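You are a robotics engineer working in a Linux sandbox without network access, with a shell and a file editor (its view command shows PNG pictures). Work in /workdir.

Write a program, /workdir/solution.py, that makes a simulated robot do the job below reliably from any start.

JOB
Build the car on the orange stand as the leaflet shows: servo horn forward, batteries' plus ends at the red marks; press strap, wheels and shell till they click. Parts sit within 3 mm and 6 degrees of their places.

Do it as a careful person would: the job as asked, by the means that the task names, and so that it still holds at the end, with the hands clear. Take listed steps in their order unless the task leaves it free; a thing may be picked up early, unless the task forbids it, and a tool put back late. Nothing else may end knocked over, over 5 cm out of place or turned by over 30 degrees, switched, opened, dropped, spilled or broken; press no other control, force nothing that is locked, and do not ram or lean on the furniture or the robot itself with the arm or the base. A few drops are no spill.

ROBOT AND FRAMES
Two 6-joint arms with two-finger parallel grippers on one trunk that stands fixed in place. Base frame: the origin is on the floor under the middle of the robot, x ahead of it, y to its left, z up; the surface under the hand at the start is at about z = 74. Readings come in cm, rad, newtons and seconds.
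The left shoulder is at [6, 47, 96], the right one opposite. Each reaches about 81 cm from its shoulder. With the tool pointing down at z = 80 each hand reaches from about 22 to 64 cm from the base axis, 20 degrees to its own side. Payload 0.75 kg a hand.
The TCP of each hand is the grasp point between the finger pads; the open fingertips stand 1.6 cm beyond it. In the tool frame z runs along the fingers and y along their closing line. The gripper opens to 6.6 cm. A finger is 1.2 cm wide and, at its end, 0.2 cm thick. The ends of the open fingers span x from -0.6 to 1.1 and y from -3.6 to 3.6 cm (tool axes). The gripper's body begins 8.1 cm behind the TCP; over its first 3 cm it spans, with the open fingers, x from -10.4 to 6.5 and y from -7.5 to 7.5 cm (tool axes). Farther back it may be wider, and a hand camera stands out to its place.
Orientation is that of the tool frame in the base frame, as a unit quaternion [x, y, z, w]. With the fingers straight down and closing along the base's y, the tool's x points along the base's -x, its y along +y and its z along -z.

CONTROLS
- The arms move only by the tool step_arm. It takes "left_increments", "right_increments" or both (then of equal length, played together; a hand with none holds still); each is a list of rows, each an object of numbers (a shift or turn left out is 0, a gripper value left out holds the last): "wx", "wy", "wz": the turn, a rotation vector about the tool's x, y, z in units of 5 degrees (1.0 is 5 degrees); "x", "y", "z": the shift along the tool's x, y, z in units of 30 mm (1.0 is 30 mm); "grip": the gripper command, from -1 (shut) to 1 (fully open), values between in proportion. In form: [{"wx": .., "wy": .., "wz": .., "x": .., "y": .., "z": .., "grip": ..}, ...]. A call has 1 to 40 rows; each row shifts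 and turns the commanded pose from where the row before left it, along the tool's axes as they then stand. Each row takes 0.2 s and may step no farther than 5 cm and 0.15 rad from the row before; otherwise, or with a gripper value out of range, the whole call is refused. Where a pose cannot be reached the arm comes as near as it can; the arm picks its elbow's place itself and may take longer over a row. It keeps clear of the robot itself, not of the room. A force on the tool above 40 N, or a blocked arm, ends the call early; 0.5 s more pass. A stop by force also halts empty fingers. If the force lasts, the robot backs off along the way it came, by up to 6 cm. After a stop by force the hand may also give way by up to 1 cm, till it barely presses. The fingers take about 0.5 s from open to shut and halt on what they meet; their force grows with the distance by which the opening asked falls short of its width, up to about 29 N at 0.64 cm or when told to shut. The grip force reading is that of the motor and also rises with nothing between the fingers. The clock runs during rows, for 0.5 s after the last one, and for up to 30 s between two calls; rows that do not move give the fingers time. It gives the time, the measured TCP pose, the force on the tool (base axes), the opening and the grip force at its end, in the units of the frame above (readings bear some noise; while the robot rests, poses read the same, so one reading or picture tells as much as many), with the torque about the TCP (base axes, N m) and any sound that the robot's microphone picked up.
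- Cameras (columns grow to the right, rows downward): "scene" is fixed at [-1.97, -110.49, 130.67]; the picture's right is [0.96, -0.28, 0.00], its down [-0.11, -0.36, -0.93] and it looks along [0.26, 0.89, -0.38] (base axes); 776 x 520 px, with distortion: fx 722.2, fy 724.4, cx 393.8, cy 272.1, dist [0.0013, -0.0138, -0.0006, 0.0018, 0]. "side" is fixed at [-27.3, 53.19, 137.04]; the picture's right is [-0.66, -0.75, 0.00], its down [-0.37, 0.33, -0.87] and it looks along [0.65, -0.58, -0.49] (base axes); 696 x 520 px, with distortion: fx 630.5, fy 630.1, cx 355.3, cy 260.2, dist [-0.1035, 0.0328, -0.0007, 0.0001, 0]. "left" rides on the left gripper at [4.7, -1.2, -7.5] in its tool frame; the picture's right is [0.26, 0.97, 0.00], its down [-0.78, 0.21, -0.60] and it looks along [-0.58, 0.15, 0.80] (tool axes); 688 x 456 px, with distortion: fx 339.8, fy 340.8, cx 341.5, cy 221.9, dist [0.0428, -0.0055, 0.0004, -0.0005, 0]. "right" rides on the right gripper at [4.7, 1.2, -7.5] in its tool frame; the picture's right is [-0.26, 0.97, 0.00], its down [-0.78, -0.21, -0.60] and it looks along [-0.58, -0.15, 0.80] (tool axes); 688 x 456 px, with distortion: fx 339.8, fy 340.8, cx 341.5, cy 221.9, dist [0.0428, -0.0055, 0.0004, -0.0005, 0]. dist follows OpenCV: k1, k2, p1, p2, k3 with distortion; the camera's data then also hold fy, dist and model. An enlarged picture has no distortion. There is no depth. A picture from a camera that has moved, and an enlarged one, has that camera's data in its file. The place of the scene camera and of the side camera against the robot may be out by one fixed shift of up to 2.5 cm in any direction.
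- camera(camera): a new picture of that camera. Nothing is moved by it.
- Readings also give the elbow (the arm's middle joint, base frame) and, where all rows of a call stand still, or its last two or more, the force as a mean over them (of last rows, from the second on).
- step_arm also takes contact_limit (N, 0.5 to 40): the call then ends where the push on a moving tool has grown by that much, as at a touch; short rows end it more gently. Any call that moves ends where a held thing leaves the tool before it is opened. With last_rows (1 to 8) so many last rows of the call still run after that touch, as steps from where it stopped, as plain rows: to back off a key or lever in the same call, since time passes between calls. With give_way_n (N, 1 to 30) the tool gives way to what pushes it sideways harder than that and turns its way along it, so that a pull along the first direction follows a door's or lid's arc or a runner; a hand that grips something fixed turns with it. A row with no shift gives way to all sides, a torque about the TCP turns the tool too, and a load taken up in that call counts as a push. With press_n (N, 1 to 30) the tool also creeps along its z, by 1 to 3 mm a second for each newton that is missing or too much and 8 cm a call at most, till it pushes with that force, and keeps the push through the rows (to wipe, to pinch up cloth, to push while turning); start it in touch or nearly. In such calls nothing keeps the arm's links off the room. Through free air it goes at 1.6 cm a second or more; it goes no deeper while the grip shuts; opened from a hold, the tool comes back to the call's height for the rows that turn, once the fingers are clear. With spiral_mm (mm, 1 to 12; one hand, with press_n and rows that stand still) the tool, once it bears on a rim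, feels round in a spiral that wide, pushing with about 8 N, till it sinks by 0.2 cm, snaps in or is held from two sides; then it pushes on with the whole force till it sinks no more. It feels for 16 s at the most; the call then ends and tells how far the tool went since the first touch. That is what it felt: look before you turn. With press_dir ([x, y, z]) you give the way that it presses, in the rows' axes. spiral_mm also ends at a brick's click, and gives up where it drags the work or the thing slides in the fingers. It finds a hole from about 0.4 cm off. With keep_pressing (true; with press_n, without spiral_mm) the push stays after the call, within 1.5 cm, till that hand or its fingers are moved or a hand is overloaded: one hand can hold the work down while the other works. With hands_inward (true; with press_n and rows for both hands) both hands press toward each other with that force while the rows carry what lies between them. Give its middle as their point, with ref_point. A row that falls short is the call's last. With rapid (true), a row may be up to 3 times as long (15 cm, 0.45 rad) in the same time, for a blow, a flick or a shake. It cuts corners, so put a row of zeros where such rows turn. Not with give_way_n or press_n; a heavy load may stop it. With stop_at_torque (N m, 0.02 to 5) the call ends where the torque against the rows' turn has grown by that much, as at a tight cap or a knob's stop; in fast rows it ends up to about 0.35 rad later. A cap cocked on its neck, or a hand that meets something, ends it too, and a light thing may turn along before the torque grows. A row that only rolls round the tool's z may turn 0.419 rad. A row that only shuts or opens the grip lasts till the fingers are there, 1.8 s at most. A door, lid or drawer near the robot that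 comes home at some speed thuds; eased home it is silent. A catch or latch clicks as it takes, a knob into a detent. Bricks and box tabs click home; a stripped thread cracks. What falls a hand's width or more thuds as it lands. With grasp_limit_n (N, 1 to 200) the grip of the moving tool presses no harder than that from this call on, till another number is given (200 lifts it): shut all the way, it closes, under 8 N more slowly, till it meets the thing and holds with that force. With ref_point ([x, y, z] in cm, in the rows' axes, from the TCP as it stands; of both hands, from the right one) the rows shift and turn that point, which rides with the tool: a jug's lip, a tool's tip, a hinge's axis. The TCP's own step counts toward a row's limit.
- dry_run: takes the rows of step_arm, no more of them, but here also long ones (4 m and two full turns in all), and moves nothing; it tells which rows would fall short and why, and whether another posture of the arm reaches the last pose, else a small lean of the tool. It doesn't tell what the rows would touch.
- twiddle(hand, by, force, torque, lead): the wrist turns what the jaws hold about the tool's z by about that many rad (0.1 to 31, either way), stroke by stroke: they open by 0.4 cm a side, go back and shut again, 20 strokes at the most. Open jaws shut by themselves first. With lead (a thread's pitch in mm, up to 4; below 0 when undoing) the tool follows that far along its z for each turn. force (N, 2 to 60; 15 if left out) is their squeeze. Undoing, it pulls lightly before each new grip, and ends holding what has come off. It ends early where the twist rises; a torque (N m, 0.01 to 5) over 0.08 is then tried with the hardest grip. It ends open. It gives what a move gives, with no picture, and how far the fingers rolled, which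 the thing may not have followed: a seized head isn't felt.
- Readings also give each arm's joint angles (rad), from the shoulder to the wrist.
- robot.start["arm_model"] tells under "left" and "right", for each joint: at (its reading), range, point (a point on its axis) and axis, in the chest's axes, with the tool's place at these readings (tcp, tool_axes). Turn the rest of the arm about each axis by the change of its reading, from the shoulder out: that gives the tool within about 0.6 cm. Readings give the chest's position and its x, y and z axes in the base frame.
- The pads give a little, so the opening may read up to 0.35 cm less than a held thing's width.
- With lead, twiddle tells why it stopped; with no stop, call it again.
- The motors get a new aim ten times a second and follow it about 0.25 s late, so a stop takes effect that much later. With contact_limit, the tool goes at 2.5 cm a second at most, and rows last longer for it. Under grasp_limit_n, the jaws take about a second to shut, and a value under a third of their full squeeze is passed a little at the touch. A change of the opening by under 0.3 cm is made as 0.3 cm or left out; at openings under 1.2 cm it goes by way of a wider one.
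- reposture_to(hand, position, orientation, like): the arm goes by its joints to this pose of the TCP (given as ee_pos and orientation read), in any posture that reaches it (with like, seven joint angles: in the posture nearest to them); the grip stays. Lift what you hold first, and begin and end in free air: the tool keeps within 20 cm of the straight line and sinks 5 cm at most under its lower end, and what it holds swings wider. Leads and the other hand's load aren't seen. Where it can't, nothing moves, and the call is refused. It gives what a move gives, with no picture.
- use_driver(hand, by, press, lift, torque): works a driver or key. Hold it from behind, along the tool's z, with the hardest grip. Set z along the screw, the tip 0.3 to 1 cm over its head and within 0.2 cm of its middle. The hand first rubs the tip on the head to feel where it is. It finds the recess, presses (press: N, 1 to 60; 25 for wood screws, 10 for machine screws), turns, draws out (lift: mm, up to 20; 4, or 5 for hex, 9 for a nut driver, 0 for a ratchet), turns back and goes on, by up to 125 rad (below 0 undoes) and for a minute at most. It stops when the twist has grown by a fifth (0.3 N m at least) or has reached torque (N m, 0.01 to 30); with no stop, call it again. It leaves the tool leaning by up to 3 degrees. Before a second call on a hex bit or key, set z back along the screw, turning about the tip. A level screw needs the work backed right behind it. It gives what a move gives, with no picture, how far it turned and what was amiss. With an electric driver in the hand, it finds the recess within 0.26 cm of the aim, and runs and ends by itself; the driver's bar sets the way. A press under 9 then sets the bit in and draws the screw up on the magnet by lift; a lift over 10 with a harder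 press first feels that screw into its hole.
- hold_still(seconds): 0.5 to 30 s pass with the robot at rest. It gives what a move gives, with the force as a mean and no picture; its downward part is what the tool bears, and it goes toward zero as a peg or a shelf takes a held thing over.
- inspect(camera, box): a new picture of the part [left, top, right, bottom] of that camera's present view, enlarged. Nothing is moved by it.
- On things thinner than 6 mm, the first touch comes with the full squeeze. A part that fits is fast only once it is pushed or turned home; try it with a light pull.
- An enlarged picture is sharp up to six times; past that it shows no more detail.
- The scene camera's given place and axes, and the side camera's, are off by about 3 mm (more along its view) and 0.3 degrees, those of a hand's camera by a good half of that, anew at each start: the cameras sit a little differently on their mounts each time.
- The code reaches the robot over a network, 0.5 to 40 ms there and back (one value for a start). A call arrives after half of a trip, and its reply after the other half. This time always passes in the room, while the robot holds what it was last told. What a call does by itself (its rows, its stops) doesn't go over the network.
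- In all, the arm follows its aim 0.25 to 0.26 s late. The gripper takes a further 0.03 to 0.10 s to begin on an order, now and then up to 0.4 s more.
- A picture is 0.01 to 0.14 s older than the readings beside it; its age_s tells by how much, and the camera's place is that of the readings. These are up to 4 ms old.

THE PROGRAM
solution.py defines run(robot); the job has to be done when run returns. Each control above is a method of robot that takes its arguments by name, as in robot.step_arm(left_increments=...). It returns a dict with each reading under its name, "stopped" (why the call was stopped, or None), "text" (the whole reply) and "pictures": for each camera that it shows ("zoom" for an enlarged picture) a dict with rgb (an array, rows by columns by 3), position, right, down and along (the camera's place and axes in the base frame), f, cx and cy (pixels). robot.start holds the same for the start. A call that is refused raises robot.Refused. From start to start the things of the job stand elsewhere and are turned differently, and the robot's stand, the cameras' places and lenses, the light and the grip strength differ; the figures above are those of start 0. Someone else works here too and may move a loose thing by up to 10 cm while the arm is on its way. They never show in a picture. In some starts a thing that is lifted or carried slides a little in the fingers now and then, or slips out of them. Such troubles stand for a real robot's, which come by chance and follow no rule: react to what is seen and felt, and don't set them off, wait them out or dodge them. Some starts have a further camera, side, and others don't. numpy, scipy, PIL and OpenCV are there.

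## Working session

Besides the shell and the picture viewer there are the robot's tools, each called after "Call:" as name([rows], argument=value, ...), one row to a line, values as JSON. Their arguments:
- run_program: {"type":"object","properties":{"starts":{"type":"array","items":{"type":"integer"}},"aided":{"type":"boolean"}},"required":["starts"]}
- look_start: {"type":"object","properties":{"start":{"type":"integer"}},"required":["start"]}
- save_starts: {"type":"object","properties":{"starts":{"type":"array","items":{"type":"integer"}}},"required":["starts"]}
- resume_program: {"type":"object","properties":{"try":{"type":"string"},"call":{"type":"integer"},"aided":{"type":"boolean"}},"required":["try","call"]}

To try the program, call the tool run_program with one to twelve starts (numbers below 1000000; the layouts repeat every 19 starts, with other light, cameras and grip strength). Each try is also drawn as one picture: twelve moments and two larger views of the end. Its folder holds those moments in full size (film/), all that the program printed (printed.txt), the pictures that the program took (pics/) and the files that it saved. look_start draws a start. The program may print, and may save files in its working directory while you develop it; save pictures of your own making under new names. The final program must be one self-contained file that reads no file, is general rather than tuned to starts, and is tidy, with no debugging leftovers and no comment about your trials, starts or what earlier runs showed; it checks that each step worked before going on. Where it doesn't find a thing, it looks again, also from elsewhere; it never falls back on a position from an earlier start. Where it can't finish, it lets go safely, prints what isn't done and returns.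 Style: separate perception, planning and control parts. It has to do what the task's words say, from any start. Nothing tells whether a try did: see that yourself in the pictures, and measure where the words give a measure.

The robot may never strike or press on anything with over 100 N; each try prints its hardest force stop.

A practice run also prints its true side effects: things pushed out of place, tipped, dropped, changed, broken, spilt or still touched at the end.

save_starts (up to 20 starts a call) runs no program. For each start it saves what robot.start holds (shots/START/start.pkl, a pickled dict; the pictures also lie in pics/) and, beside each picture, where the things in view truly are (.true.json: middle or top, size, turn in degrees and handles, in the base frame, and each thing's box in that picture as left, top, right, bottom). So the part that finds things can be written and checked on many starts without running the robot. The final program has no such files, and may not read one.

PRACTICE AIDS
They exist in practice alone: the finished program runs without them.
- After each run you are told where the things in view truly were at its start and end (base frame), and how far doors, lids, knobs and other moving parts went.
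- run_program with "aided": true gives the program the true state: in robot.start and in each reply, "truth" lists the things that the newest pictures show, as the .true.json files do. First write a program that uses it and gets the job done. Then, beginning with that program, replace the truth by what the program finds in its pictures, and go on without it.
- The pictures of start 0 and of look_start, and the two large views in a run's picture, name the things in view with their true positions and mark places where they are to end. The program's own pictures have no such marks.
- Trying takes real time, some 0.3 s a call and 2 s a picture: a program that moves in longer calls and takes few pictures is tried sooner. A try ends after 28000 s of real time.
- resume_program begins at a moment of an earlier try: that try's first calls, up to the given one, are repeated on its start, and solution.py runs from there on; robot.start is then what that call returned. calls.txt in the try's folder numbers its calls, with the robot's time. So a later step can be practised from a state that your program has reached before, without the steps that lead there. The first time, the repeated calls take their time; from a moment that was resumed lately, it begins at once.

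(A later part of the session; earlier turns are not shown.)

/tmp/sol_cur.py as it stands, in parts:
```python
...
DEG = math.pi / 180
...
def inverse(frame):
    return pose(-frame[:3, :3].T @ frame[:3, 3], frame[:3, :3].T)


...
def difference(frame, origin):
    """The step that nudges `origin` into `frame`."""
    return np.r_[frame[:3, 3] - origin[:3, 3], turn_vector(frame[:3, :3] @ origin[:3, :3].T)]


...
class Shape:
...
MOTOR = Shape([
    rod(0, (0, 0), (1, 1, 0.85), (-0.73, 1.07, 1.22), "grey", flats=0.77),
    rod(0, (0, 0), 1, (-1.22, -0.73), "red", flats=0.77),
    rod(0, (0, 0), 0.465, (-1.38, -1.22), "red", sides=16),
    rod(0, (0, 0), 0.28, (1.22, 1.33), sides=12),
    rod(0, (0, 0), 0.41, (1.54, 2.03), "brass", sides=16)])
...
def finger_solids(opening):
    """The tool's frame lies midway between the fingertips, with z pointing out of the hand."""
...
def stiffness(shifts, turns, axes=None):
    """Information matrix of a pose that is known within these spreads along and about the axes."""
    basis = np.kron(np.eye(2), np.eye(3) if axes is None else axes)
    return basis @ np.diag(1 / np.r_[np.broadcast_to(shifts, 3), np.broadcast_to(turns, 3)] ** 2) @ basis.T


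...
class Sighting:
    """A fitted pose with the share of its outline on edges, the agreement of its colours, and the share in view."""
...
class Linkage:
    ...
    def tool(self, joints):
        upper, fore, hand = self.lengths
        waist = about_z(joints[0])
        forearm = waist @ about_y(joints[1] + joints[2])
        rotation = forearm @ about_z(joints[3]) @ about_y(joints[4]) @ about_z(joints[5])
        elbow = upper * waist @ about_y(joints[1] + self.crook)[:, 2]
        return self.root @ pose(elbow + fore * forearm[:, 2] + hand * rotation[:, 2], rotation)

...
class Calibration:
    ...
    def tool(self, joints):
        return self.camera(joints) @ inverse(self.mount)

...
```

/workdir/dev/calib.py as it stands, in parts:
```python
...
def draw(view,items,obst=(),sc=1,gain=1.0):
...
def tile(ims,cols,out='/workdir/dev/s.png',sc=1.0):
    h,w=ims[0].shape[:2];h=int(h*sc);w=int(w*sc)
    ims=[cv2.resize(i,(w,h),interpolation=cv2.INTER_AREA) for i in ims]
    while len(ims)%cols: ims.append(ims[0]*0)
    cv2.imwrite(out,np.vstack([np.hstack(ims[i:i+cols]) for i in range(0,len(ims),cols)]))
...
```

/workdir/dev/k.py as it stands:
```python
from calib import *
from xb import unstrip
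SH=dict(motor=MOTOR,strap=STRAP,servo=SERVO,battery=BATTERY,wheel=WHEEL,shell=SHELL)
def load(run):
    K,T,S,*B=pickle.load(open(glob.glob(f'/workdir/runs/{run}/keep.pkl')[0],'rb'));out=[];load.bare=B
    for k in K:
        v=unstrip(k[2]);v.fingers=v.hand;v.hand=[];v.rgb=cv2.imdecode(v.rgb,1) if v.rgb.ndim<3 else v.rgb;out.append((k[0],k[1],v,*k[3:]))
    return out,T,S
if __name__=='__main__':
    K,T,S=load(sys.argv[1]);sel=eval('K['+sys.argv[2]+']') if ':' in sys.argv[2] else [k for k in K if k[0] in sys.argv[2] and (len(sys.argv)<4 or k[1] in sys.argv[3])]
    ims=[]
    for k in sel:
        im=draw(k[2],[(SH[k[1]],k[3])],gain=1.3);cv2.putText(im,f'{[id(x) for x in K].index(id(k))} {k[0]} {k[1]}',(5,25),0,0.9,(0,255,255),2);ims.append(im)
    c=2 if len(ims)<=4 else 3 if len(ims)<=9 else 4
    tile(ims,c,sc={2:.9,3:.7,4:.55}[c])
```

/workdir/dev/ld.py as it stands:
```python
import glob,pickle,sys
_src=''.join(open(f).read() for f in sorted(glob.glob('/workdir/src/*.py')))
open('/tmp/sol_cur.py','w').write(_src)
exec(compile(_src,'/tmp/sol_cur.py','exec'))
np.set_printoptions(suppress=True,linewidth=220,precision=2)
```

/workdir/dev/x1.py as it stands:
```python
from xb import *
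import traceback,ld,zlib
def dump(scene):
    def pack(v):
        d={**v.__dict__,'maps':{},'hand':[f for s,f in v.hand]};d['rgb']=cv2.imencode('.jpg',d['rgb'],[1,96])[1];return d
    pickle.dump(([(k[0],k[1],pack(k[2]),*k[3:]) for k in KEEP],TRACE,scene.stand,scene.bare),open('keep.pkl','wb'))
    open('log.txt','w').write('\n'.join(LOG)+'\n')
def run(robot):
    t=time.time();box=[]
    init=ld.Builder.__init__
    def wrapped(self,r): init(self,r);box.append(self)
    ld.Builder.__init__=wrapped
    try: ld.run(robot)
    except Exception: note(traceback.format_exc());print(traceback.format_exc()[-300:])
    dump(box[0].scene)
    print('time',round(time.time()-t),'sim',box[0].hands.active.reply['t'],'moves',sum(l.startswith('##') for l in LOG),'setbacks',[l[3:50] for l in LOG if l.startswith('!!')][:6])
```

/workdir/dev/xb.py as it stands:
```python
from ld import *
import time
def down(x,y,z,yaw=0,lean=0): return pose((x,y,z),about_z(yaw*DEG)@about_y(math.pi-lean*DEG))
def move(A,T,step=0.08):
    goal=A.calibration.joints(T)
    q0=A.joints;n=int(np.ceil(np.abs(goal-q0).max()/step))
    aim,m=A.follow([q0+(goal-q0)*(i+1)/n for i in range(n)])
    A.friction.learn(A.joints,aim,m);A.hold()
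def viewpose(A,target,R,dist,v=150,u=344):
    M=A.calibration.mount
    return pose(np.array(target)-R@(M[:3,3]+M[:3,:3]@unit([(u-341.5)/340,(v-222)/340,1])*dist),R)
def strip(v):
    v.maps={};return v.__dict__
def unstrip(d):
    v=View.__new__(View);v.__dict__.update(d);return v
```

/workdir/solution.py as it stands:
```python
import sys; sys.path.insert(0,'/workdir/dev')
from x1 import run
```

```bash
cd /workdir; sed -i 's/x2/x1/' solution.py; cat runs/024_start17/log.txt | tr -s ' '
```

```text
near z pace 0.15 brake 0 L 1.8 mean [-0.02 -0.04 -0.09] sd [0.07 0.06 0.08] jsd [0.09 0.13 0.27 0.13 0.26 0.11]
near z pace 0.35 brake 0 L 1.8 mean [-0.03 0. -0.11] sd [0.08 0.05 0.08] jsd [0.13 0.1 0.17 0.12 0.23 0.19]
near z pace 0.90 brake 0 L 1.8 mean [-0.02 -0.02 -0.04] sd [0.12 0.05 0.07] jsd [0.12 0.2 0.36 0.15 0.29 0.19]
near z pace 2.00 brake 0 L 1.8 mean [ 0.01 0.01 -0.1 ] sd [0.1 0.07 0.1 ] jsd [0.1 0.26 0.36 0.1 0.27 0.18]
near z pace 3.00 brake 0 L 1.8 mean [-0.03 -0.05 -0.05] sd [0.11 0.09 0.08] jsd [0.11 0.24 0.38 0.08 0.25 0.16]
near z pace 0.90 brake 1 L 1.8 mean [0.05 0.03 0.22] sd [0.09 0.06 0.1 ] jsd [0.08 0.12 0.3 0.1 0.25 0.13]
near z pace 0.35 brake 0 L 0.8 mean [-0.01 -0.02 0. ] sd [0.07 0.08 0.07] jsd [0.11 0.15 0.3 0.11 0.29 0.12]
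 dq [-0.02 0.47 0.96 0. -1.72 -0.22]
near y pace 0.15 brake 0 L 1.8 mean [-0.05 0. -0.1 ] sd [0.04 0.05 0.03] jsd [0.06 0.12 0.16 0.12 0.21 0.13]
near y pace 0.35 brake 0 L 1.8 mean [-0.02 0.02 -0.09] sd [0.09 0.05 0.07] jsd [0.09 0.15 0.28 0.09 0.27 0.17]
near y pace 0.90 brake 0 L 1.8 mean [-0.06 0.01 -0.04] sd [0.06 0.08 0.09] jsd [0.11 0.17 0.2 0.12 0.16 0.11]
near y pace 2.00 brake 0 L 1.8 mean [-0.01 -0.04 -0.12] sd [0.1 0.06 0.09] jsd [0.13 0.16 0.23 0.08 0.2 0.18]
near y pace 3.00 brake 0 L 1.8 mean [-0.02 -0.03 -0.14] sd [0.09 0.12 0.11] jsd [0.16 0.23 0.22 0.09 0.16 0.18]
near y pace 0.90 brake 1 L 1.8 mean [ 0.02 -0.11 0.16] sd [0.07 0.07 0.1 ] jsd [0.09 0.14 0.23 0.08 0.2 0.13]
near y pace 0.35 brake 0 L 0.8 mean [-0.01 -0.02 -0.08] sd [0.06 0.07 0.08] jsd [0.09 0.14 0.2 0.06 0.18 0.11]
 dq [ 0.73 0.77 -1.14 0.09 0. 0. ]
far z pace 0.15 brake 0 L 1.8 mean [0.15 0.04 0.41] sd [0.05 0.08 0.21] jsd [0.06 0.23 0.58 0.11 0.43 0.12]
far z pace 0.35 brake 0 L 1.8 mean [0.17 0.03 0.24] sd [0.08 0.07 0.19] jsd [0.09 0.23 0.55 0.11 0.36 0.13]
far z pace 0.90 brake 0 L 1.8 mean [ 0.13 -0.03 0.18] sd [0.09 0.07 0.25] jsd [0.08 0.23 0.57 0.12 0.3 0.14]
far z pace 2.00 brake 0 L 1.8 mean [ 0.15 -0.05 0.13] sd [0.1 0.11 0.23] jsd [0.1 0.31 0.73 0.1 0.36 0.1 ]
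far z pace 3.00 brake 0 L 1.8 mean [ 0.14 -0.03 0.14] sd [0.07 0.09 0.11] jsd [0.08 0.46 0.93 0.09 0.53 0.19]
far z pace 0.90 brake 1 L 1.8 mean [ 0.01 -0.1 -0.39] sd [0.07 0.08 0.29] jsd [0.08 0.42 0.53 0.08 0.29 0.12]
far z pace 0.35 brake 0 L 0.8 mean [0.15 0.03 0.42] sd [0.06 0.08 0.3 ] jsd [0.1 0.26 0.72 0.13 0.44 0.09]
 dq [ 0.08 -0.26 2.21 0.22 -2.09 0.03]
far y pace 0.15 brake 0 L 1.8 mean [-0.05 -0.21 -0.05] sd [0.05 0.04 0.04] jsd [0.04 0.39 0.74 0.07 0.46 0.15]
far y pace 0.35 brake 0 L 1.8 mean [-0.05 -0.21 -0.05] sd [0.07 0.05 0.05] jsd [0.05 0.26 0.53 0.07 0.34 0.15]
far y pace 0.90 brake 0 L 1.8 mean [-0.06 -0.17 -0.06] sd [0.07 0.1 0.09] jsd [0.11 0.53 1.11 0.12 0.69 0.15]
far y pace 2.00 brake 0 L 1.8 mean [-0.08 -0.19 -0.03] sd [0.12 0.12 0.12] jsd [0.11 0.72 1.38 0.1 0.77 0.09]
far y pace 3.00 brake 0 L 1.8 mean [-0.05 -0.2 0.01] sd [0.06 0.11 0.09] jsd [0.11 0.41 0.88 0.11 0.56 0.09]
far y pace 0.90 brake 1 L 1.8 mean [ 0.09 -0.13 0.74] sd [0.06 0.09 0.25] jsd [0.07 0.25 0.66 0.07 0.37 0.12]
far y pace 0.35 brake 0 L 0.8 mean [-0.06 -0.19 -0.04] sd [0.06 0.04 0.03] jsd [0.05 0.22 0.42 0.11 0.26 0.11]
 dq [ 0.5 2.53 -4.52 0.29 2.26 -0.16]
```

```bash
cd /workdir/dev; python - <<'EOF'
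from k import *
# how do finger masks and priors affect in-hand fits?
import ld
for run in ('023_start17','023_start4','023_start1'):
    K,T,S=load(run)
    for i,k in enumerate(K):
        if k[0]!='hold' or k[1] not in('battery','motor'): continue
        v=k[2];tool=v.fingers[0];w=dict(battery=1.04,motor=2.0)[k[1]]
        v.hand=[(Shape(finger_solids(w+0.1)[::2]+finger_solids(w+0.7)[1::2],-0.02),tool)]
        out=''
        for sw in (8,3):
            s=Sighting([v],SH[k[1]],k[4],stiffness((0.2,0.04,0.1),np.array([1,sw,1.5])*DEG,tool[:3,:3]),[],0.3)
            d=difference(inverse(tool)@s.frame,inverse(tool)@k[4]);out+='  %s %5.1f e%.2f c%.2f v%.2f'%(d[[0,2]],d[4]/DEG,s.edges,s.colours,s.visible)
        print(run[-2:],i,k[1][:3],out)
K,T,S=load('023_start4');k=K[16]
im=draw(k[2],[(MOTOR,k[4])],gain=1.3);k=K[24];tile([im,draw(k[2],[(MOTOR,k[3])],gain=1.3)],2,sc=1.1)
EOF
```

```text
17 15 mot   [-0.16  0.02]  -1.4 e0.77 c0.86 v0.99  [-0.16  0.03]  -1.4 e0.76 c0.86 v0.99
17 24 bat   [ 0.06 -0.03]   0.3 e0.90 c0.46 v0.99  [ 0.05 -0.03]   0.3 e0.90 c0.46 v0.99
17 27 bat   [ 0.02 -0.09]  -3.3 e0.80 c0.22 v0.99  [ 0.  -0.1]  -1.5 e0.80 c0.29 v0.99
17 30 bat   [ 0.02 -0.1 ]   0.2 e0.85 c0.25 v0.99  [ 0.01 -0.09]   0.1 e0.85 c0.25 v0.99
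17 33 bat   [ 0.01 -0.02]   0.3 e0.25 c-0.33 v0.98  [ 0.   -0.02]  -0.0 e0.25 c-0.33 v0.98
17 34 bat   [ 0.02 -0.01]   1.1 e0.21 c-0.24 v0.99  [ 0.02 -0.01]   0.2 e0.20 c-0.25 v0.99
17 46 bat   [ 0.01 -0.04]  -3.2 e0.69 c0.21 v0.99  [ 0.   -0.06]  -2.0 e0.66 c0.20 v0.99
t4 16 mot   [-0.01  0.04]   4.4 e0.57 c0.44 v0.99  [-0.01  0.05]   4.0 e0.58 c0.44 v0.99
t4 18 mot   [-0.01 -0.02]  -1.2 e0.78 c0.79 v1.00  [-0.01 -0.02]  -1.2 e0.79 c0.79 v1.00
t4 19 mot   [-0.01 -0.02]  -4.5 e0.83 c0.50 v1.00  [-0.01 -0.02]  -4.4 e0.84 c0.50 v1.00
t4 20 mot   [ 0. -0.]  -0.5 e0.82 c0.77 v1.00  [0. 0.]  -0.5 e0.82 c0.77 v1.00
t4 21 mot   [-0.03  0.05]   0.0 e0.86 c0.71 v1.00  [-0.03  0.05]   0.0 e0.86 c0.71 v1.00
t4 23 mot   [-0.03 -0.03]  -1.3 e0.79 c0.76 v1.00  [-0.03 -0.03]  -1.2 e0.79 c0.76 v1.00
t4 32 bat   [-0.03 -0.03]  -0.2 e0.92 c0.16 v1.00  [-0.03 -0.03]  -0.1 e0.91 c0.16 v1.00
t4 35 bat   [-0.13 -0.07]  -6.8 e0.86 c0.19 v1.00  [-0.08 -0.05]  -2.7 e0.81 c0.16 v1.00
t4 38 bat   [-0.01 -0.03]  -0.0 e0.93 c0.22 v0.99  [-0.01 -0.03]  -0.1 e0.93 c0.22 v0.99
t4 41 bat   [-0.    0.03]  -3.4 e0.83 c0.21 v0.99  [-0.03  0.04]  -1.5 e0.81 c0.28 v0.99
t4 44 bat   [ 0.02 -0.04]  -0.5 e0.81 c0.06 v0.98  [ 0.03 -0.04]  -0.3 e0.80 c0.06 v0.98
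t1 15 mot   [-0.07  0.07]   2.2 e0.76 c0.64 v0.99  [-0.07  0.07]   2.0 e0.75 c0.64 v0.99
t1 17 mot   [ 0.03 -0.04]  -0.3 e0.81 c0.70 v1.00  [ 0.03 -0.04]  -0.0 e0.79 c0.69 v1.00
t1 30 bat   [ 0.03 -0.02]   0.9 e0.88 c0.17 v1.00  [ 0.03 -0.02]   0.9 e0.89 c0.17 v1.00
t1 33 bat   [ 0.05 -0.01]   1.0 e0.84 c0.08 v1.00  [ 0.05 -0.  ]   0.9 e0.85 c0.08 v1.00
t1 36 bat   [ 0.02 -0.05]   0.5 e0.87 c0.22 v0.99  [ 0.02 -0.05]   0.5 e0.87 c0.23 v0.99
t1 39 bat   [ 0.02 -0.  ]  -2.4 e0.66 c0.24 v0.99  [-0.01 -0.  ]  -0.6 e0.75 c0.25 v0.99
t1 42 bat   [-0.02 -0.05]   4.4 e0.69 c0.05 v0.99  [-0.01 -0.03]   3.4 e0.68 c0.05 v0.99
```

View /workdir/dev/s.png

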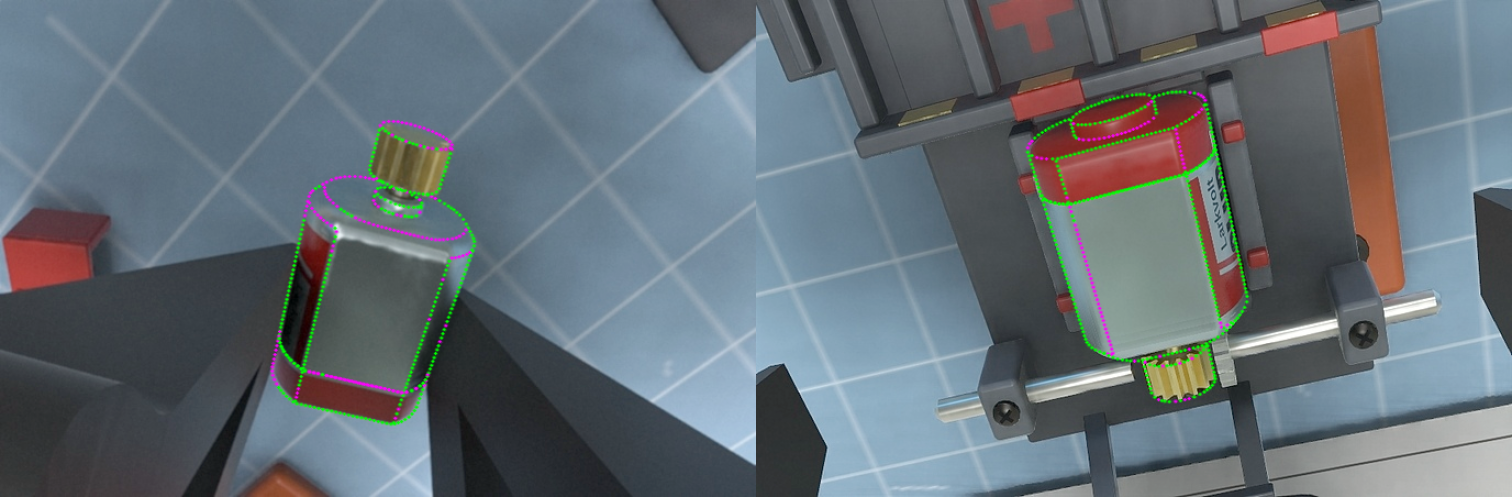

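```bash
cd /workdir; wc -l src/*.py; cat src/00_head.py src/10_const.py src/15_shapes.py src/16_models.py src/17_kinds.py
```

```text
   81 src/00_head.py
    9 src/10_const.py
   72 src/15_shapes.py
  100 src/16_models.py
   91 src/17_kinds.py
  177 src/20_camera.py
  117 src/25_fit.py
  155 src/27_find.py
  194 src/28_scene.py
  124 src/30_kinematics.py
  236 src/35_plan.py
  212 src/50_arm.py
  408 src/60_job.py
 1976 total
"""Builds the model car on its stand with two soft-jointed arms.

Lengths are in cm and angles in rad. A pose is a 4 x 4 matrix. The world frame is that of the
cutting mat's grid, which lies close to the robot's base frame.
"""
import itertools
import math

import cv2
import numpy as np
from scipy.spatial import ConvexHull
from scipy.spatial.transform import Rotation

# ======================================================================================
# Geometry
# ======================================================================================

X, Y, Z = np.eye(3)
DEG = math.pi / 180


def turn(vector):
    """Rotation matrix of a rotation vector."""
    return cv2.Rodrigues(np.asarray(vector, float))[0]


def turn_vector(matrix):
    return Rotation.from_matrix(matrix).as_rotvec()


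def pose(position=(0, 0, 0), rotation=None):
    result = np.eye(4)
    result[:3, 3] = position
    if rotation is not None:
        result[:3, :3] = rotation
    return result


def flat_pose(x, y, z, yaw=0.0):
    return pose((x, y, z), turn(yaw * Z))


def inverse(frame):
    return pose(-frame[:3, :3].T @ frame[:3, 3], frame[:3, :3].T)


def carry(frame, points):
    return np.asarray(points, float) @ frame[:3, :3].T + frame[:3, 3]


def shifted(frame, shift):
    return pose(shift) @ frame


def nudged(frame, step):
    """The frame after a shift (step[:3]) and a turn about its own origin (step[3:])."""
    return pose(frame[:3, 3] + step[:3], turn(step[3:]) @ frame[:3, :3])


def difference(frame, origin):
    """The step that nudges `origin` into `frame`."""
    return np.r_[frame[:3, 3] - origin[:3, 3], turn_vector(frame[:3, :3] @ origin[:3, :3].T)]


def yaw_of(frame):
    return math.atan2(frame[1, 0], frame[0, 0])


def wrap(value, period=2 * math.pi):
    return (value + period / 2) % period - period / 2


def unit(vectors):
    vectors = np.asarray(vectors, float)
    return vectors / np.maximum(np.linalg.norm(vectors, axis=-1, keepdims=True), 1e-12)


def tukey(residuals, reach):
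    return np.clip(1 - (residuals / reach) ** 2, 0, 1) ** 2


TABLE_Z = 74.0
GRID = 2.0
MAT_COLOUR = np.array([150, 180, 195], np.float32)
REACHABLE = np.array([(18, -55), (72, 55)])
FULL_OPENING = 6.6
TRACE, KEEP, LOG = [], [], []  #D
def note(*a): LOG.append(" ".join("%.2f" % v if isinstance(v, float) else str(v) for v in a))  #D


# ======================================================================================
# Shapes: every thing is a set of painted convex solids
# ======================================================================================

class Solid:
    def __init__(self, corners, paint="grey", outlined=True):
        corners = np.asarray(corners, float)
        hull = ConvexHull(corners)
        self.paint, self.outlined = paint, outlined
        self.corners = corners[hull.vertices]
        self.planes = np.unique(np.round(hull.equations, 6) + 0.0, axis=0)
        self.edges = []
        for face, neighbours in enumerate(hull.neighbors):
            for skipped, other in enumerate(neighbours):
                first, second = hull.equations[face, :3], hull.equations[other, :3]
                if face < other and first @ second < 0.99999:
                    self.edges.append([*corners[np.delete(hull.simplices[face], skipped)], first, second])

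    def depth(self, points):
        """Negative inside, and outside no more than the distance to the solid."""
        return (points @ self.planes[:, :3].T + self.planes[:, 3]).max(-1)


def box(xs, ys, zs, paint="grey", outlined=True):
    return Solid(list(itertools.product(xs, ys, zs)), paint, outlined)


def rod(axis, centre, radii, stations, paint="grey", flats=np.inf, sides=32):
    """A body of revolution along axis 0, 1 or 2, optionally flattened above and below."""
    angles = (np.arange(sides) + 0.5) * 2 * np.pi / sides
    rings = []
    for radius, station in zip(np.broadcast_to(radii, len(stations)), stations):
        ring = radius * np.c_[np.cos(angles), np.sin(angles)]
        ring[:, 1] = np.clip(ring[:, 1], -flats, flats)
        rings.append(np.insert(ring + centre, axis, station, axis=1))
    return Solid(np.vstack(rings), paint)


class Shape:
    def __init__(self, solids, slack=0.004):
        self.solids = solids
        self.slack = slack
        self.corners = np.vstack([s.corners for s in solids])
        self.low, self.high = self.corners.min(0), self.corners.max(0)
        self.first_corner = np.cumsum([0] + [len(s.corners) for s in solids])
        self.middle, self.middles = (self.low + self.high) / 2, np.array([s.corners.mean(0) for s in solids])
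        self.radius = np.linalg.norm(self.corners - self.middle, axis=1).max()
        self.paints = sorted({s.paint for s in solids})
        self.bounds = self if len(solids) == 1 else Shape([box(*zip(self.low, self.high))])
        self.edges = np.array([edge for s in solids if s.outlined for edge in s.edges]).reshape(-1, 4, 3)
        self.edge_paints = np.array([s.paint for s in solids if s.outlined for _ in s.edges])
        self.planes = np.vstack([s.planes for s in solids]).astype(np.float32)
        self.first_plane = np.cumsum([0] + [len(s.planes) for s in solids[:-1]])

    def depth(self, points):
        heights = np.asarray(points, np.float32) @ self.planes[:, :3].T + self.planes[:, 3]
        return np.maximum.reduceat(heights, self.first_plane, axis=-1).min(-1)

    def entries(self, eye, targets, shrink=0.0):
        """For each ray from the eye and each solid, where it enters (1 is at the target; inf for a miss)."""
        rates = (targets - eye).astype(np.float32) @ self.planes[:, :3].T
        heights = (self.planes[:, :3] @ eye + self.planes[:, 3] + shrink).astype(np.float32)
        rates[np.abs(rates) < 1e-9] = 1e-9
        crossings = -heights / rates
        enter = np.maximum.reduceat(np.where(rates < 0, crossings, 0), self.first_plane, axis=1)
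        leave = np.minimum.reduceat(np.where(rates > 0, crossings, np.inf), self.first_plane, axis=1)
        return np.where(enter < leave, enter, np.inf)

    def hides(self, eye, targets, shrink=0.004):
        return (self.entries(eye, targets, shrink) < 1).any(1)


def both_sides(make):
    return [solid for side in (-1, 1) for solid in make(side)]


def sided(side, *values):
    return [side * value for value in values]


# The chassis' origin is the middle of its plate's top; the car's front points to -x.
CHASSIS_HEIGHT = 5.25
BAY_PITCH = 1.374
AXLES_X, AXLE_Z = (-4.604, 4.823), 0.789
RED_TABS = [(-1.5, -3.51, -3.245), (0.5, -3.51, -3.245), (-0.5, 1.32, 1.57), (1.5, 1.32, 1.57)]

STAND = Shape([
    box((-7.15, 7.25), (-3.58, 3.58), (-CHASSIS_HEIGHT, -4.72), "orange"),
    box((-6.36, 5.79), (-1.3, 1.3), (-4.72, -0.3), "orange", outlined=False),
    box((-5.96, 5.96), (-2.38, 2.38), (-0.3, 0)),
    box((-3.168, 1.56), (-2.89, 2.89), (-0.3, 0)),
    box((-6.95, -5.96), (-2.1, 2.1), (-0.3, 0.3), "black", outlined=False),
    box((5.7, 6.65), (-1.6, 0.7), (0, 2.16), outlined=False),
    box((4.6, 5.3), (0.5, 0.8), (0, 1.4), outlined=False),
    box((-3.497, -3.255), (-2.435, 2.435), (0, 0.744)),
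    box((1.33, 1.56), (-2.907, 2.907), (0, 0.744)),
    box((-5.939, -5.721), (-1.088, 1.088), (0, 0.487)),
    box((-3.609, -3.497), (-1.088, 1.088), (0, 0.487)),
    box((1.56, 1.775), (-1, 1), (0, 0.297)),
    box((4.312, 4.589), (-1, 1), (0, 0.297)),
    *[box((-3.168, 1.31), k * BAY_PITCH + np.array([-0.13, 0.13]), (0, 0.476)) for k in range(-2, 3)],
    *[box((low, high), k * BAY_PITCH + np.array([-0.39, 0.39]), (0.734, 0.785), "red") for k, low, high in RED_TABS],
    *both_sides(lambda s: [
        box((-5.721, -3.609), sided(s, 0.83, 1.088), (0, 0.487)),
        box((1.775, 4.312), sided(s, 1.0, 1.305), (0, 0.412)),
        *[box((x - 0.088, x + 0.088), sided(s, 1.076, 1.297), (0.412, 0.587), "red") for x in (2.347, 3.865)],
        *[box((x - 0.386, x + 0.386), sided(s, 1.959, 2.473), (0, 1.15)) for x in AXLES_X],
        *[rod(1, (x, AXLE_Z), 0.143, sided(s, 2.473, 3.14), sides=12) for x in AXLES_X],
        box((-0.49, 0.69), sided(s, 2.89, 3.53), (-0.3, 0.225)),
        box((-0.39, 0.59), sided(s, 3.07, 3.23), (0.225, 0.55))])])

MOTOR = Shape([
    rod(0, (0, 0), (1, 1, 0.85), (-0.73, 1.07, 1.22), "grey", flats=0.77),
    rod(0, (0, 0), 1, (-1.22, -0.73), "red", flats=0.77),
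    rod(0, (0, 0), 0.465, (-1.38, -1.22), "red", sides=16),
    rod(0, (0, 0), 0.28, (1.22, 1.33), sides=12),
    rod(0, (0, 0), 0.41, (1.54, 2.03), "brass", sides=16)])

SERVO = Shape([
    box((-0.99, 0.99), (-0.79, 0.79), (-0.85, 0.85), "blue"),
    rod(2, (-0.435, 0), 0.3, (0.85, 0.93), "white", sides=16),
    box((-0.635, -0.235), (-0.75, 0.75), (0.93, 1.01), "white"),
    rod(2, (-0.435, 0), 0.11, (1.01, 1.07), "black", sides=12)])

STRAP = Shape([
    box((-0.595, 0.595), (-1.215, 1.215), (0.505, 0.635), "red"),
    *both_sides(lambda s: [box((-0.595, 0.595), sided(s, 1.06, 1.215), (-0.635, 0.505), "red")])])

BATTERY = Shape([
    rod(0, (0, 0), 0.52, (-2.18, 1.32), "yellow"),
    rod(0, (0, 0), 0.52, (1.32, 2.02), "white"),
    rod(0, (0, 0), 0.19, (2.02, 2.18), "grey", sides=12)])

# A wheel's spokes face its +y.
WHEEL = Shape([
    rod(1, (0, 0), (0.86, 1.17, 1.225, 1.245, 1.225, 1.17, 0.86), (-0.49, -0.425, -0.36, 0, 0.36, 0.425, 0.49), "tyre"),
    rod(1, (0, 0), 0.83, (-0.495, 0.495), "tyre")])

CABIN = [(-2.355, 2.535), (-0.407, 3.75), (3.263, 3.75), (5.19, 2.535)]
BODY = [(-7.4, 2.4, 1.3), (-6.6, 3.4, 1.9), (-4.5, 3.7, 2.4), (5.0, 3.7, 2.45), (7.0, 3.5, 2.4), (7.4, 2.9, 2.2)]
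SHELL = Shape([
    Solid([(x, s * y, z) for s in (-1, 1) for x, half, top in BODY for y, z in ((half, 0), (half, top - 0.5), (half - 0.8, top))],
          "blue", outlined=False),
    Solid([(x, s * 2.315, z) for s in (-1, 1) for x, z in CABIN], "black"),
    box((-0.172, 3.358), (-2.213, 2.213), (3.75, 3.844), "blue"),
    rod(2, (1.527, 0), 1.113, (3.844, 3.854), "white"),
    box((6.53, 7.51), (-3.18, 3.18), (3.095, 3.2), "black"),
    *both_sides(lambda s: [box((-4.45, -3.15), sided(s, 0.48, 0.82), (2.5, 2.51), "white"),
                           box((-1.7, -1.1), sided(s, 2.3, 3.1), (2.5, 2.9), "blue", outlined=False)])])

WHEEL_RACK = Shape([box((-1.77, 1.77), (-4.13, 4.13), (0, 0.41), "rack"),
                    *both_sides(lambda s: [box((-1.25, 1.25), sided(s, 1.45, 3.15), (0.41, 0.7), "rack", outlined=False)])])
BATTERY_RACK = Shape([box((-3, 3), (-8, 8), (0, 0.4), "rack")])

# The leaflet's origin is the middle of its foot.
LEAFLET = Shape([Solid([(x, y, z) for y in (-21, 21) for x, z in ((0, 0), (11.6, 28.7), (14.5, 0))], "paper")])
LEAFLET_ZONE = Shape([Solid([(x, y, z) for y in (-32, 32) for x, z in ((7, 0), (18.6, 28.7), (25, 0))])])
PLINTH = Shape([box((-30, 18.5), (-80, 80), (60, 84.5))])


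def finger_solids(opening):
    """The tool's frame lies midway between the fingertips, with z pointing out of the hand."""
    half = opening / 2 - 0.01
    return both_sides(lambda s: [
        Solid([(x, s * (half + y), 0) for x in (-0.495, 0.495) for y in (0, 0.15)]
              + [(x, s * (half + y), -4) for x in (-1.93, 1.27) for y in (0.39, 1.95)], "black"),
        box((-2.9, 2.7), sided(s, half + 0.39, half + 2.5), (-9.7, -4), outlined=False)])


FINGERTIPS = pose((0.38, 0, 1.5))


# ======================================================================================
# The kinds of part, how they may be held, and where they go
# ======================================================================================

def cycle(axis, count):
    return [pose(rotation=turn(2 * math.pi * k / count * axis)) for k in range(count)]


class Grip:
    """The tool's pose in the part's frame, the width between the fingers, and how poor a hold it is."""

    def __init__(self, frame, width, cost):
        self.frame, self.width, self.cost = frame, width, cost


def grips(centre, closing, width, depths, lean_limit=180, slides=(0,), cost=0.0):
    """Holds with this closing line, leant about it in steps; earlier depths and slides are the better ones."""
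    down = -Z if abs(closing[2]) < 0.5 else -Y
    result = []
    for lean in np.arange(-lean_limit, min(lean_limit, 175) + 1, 7.5):
        along = turn(lean * DEG * closing) @ down
        for (d, depth), (s, slide), across in itertools.product(enumerate(depths), enumerate(slides), (closing, -closing)):
            frame = pose(centre + depth * along + slide * np.cross(closing, down), np.c_[np.cross(across, along), across, along])
            result.append(Grip(frame, width, cost + 0.6 * d + 0.2 * s))
    return result


class Kind:
    """A kind of part.

    mark: the paint that gives it away, and the least and most area that this covers
    twins: the turns that leave it the same
    rests: the ways it can lie, upright first, each with the height of its origin
    lead: how far from its seat it is still clear of the chassis
    mouth: how near its seat it gets only if it has found the way in
    drop: how far above its seat it is let go
    heel: the end that goes in first and is then eased against its stop
    """

    def __init__(self, name, shape, mark, holds, twins, rests, lead, mouth, drop=0.0, heel=0 * X, clicks=False):
        self.name, self.shape, self.grips, self.twins = name, shape, holds, np.array(twins)
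        self.paint, self.areas = mark[0], mark[1:]
        self.rests = [pose(height * Z, turn(tilt * DEG * axis)) for axis, tilt, height in rests]
        self.lead, self.mouth, self.drop, self.heel, self.clicks = lead, mouth, drop, heel, clicks

    def twin_near(self, frame, other):
        twins = frame @ self.twins
        return twins[(twins[:, :3, :3] * other[:3, :3]).sum((1, 2)).argmax()]

    def tilt(self, frame):
        """How far the part is from upright."""
        return math.acos(np.clip((frame @ self.twins)[:, 2, 2].max(), -1, 1))


MOTORS = Kind("motor", MOTOR, ("red", 0.2, 7),
              grips(0.06 * X, Y, 2.0, (0.24, 0.1), 45) + grips(0.33 * X, X, 3.41, (0.25,), 90, cost=3), cycle(X, 2),
              [(X, 0, 0.77), (X, 90, 1.0), (X, 45, 1.0), (X, -45, 1.0)], lead=0.62, mouth=0.13)
STRAPS = Kind("strap", STRAP, ("red", 0.3, 9),
              grips(0 * X, Y, 2.43, (0.3, 0.1)) + grips(0.45 * Z, X, 1.19, (0.0,), cost=2), cycle(Z, 2),
              [(X, 0, 0.635), (Y, 90, 0.595), (X, 90, 1.215), (X, 180, 0.635)], lead=1.0, mouth=0.4, clicks=True)
SERVOS = Kind("servo", SERVO, ("blue", 0.4, 12),
              grips(0 * X, Y, 1.58, (0.1, -0.15)) + grips(0 * X, X, 1.98, (-0.15, -0.35), cost=0.5), cycle(Z, 1),
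              [(X, 0, 0.85), (X, 90, 0.79), (X, -90, 0.79), (Y, 90, 0.99), (Y, -90, 0.99), (X, 180, 1.0)], lead=0.65, mouth=0.2)
BATTERIES = Kind("battery", BATTERY, ("yellow", 0.8, 9), grips(0 * X, Y, 1.04, (0.22, 0.1), 30), cycle(X, 48),
                 [(X, 0, 0.52)], lead=0.85, mouth=0.25, drop=0.25, heel=-X)
WHEELS = Kind("wheel", WHEEL, ("rack", 1, 14), grips(0 * X, X, 2.48, (0.22, 0.1), 60, slides=(-0.1, -0.25)), cycle(Y, 48),
              [(X, 0, 1.24), (X, 90, 0.49), (X, -90, 0.49)], lead=0.8, mouth=0.3, clicks=True)
SHELLS = Kind("shell", SHELL, ("blue", 12, 200), grips(np.array([1.0, 0, 3.2]), Y, 4.63, (0.35, 0.2), 30), cycle(Z, 1),
              [(X, 0, 0.0)], lead=1.1, mouth=0.6, clicks=True)
KINDS = SHELLS, STRAPS, SERVOS, MOTORS, BATTERIES, WHEELS


class Step:
    """A part's seat on the chassis, and the side that it comes in from."""

    def __init__(self, title, kind, position, yaw=0, entry=Z):
        self.title, self.kind, self.entry = title, kind, entry
        self.seat = flat_pose(*position, yaw * DEG)


STEPS = [
    Step("motor", MOTORS, (3.04, 0, 0.77)),
    Step("motor strap", STRAPS, (3.11, 0, 1.1)),
    Step("steering servo", SERVOS, (-4.665, 0, 0.85)),
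    *[Step(f"battery in bay {int(k + 2.5)}", BATTERIES, (-0.96, k * BAY_PITCH, 0.52), yaw)
      for k, yaw in ((-1.5, 180), (0.5, 180), (-0.5, 0), (1.5, 0))],
    *[Step(f"{end} {name} wheel", WHEELS, (x, side * 3.0, AXLE_Z), 90 - 90 * side, side * Y)
      for name, side in (("left", -1), ("right", 1)) for end, x in zip(("front", "rear"), AXLES_X)],
    Step("body shell", SHELLS, (0, 0, 0))]
```

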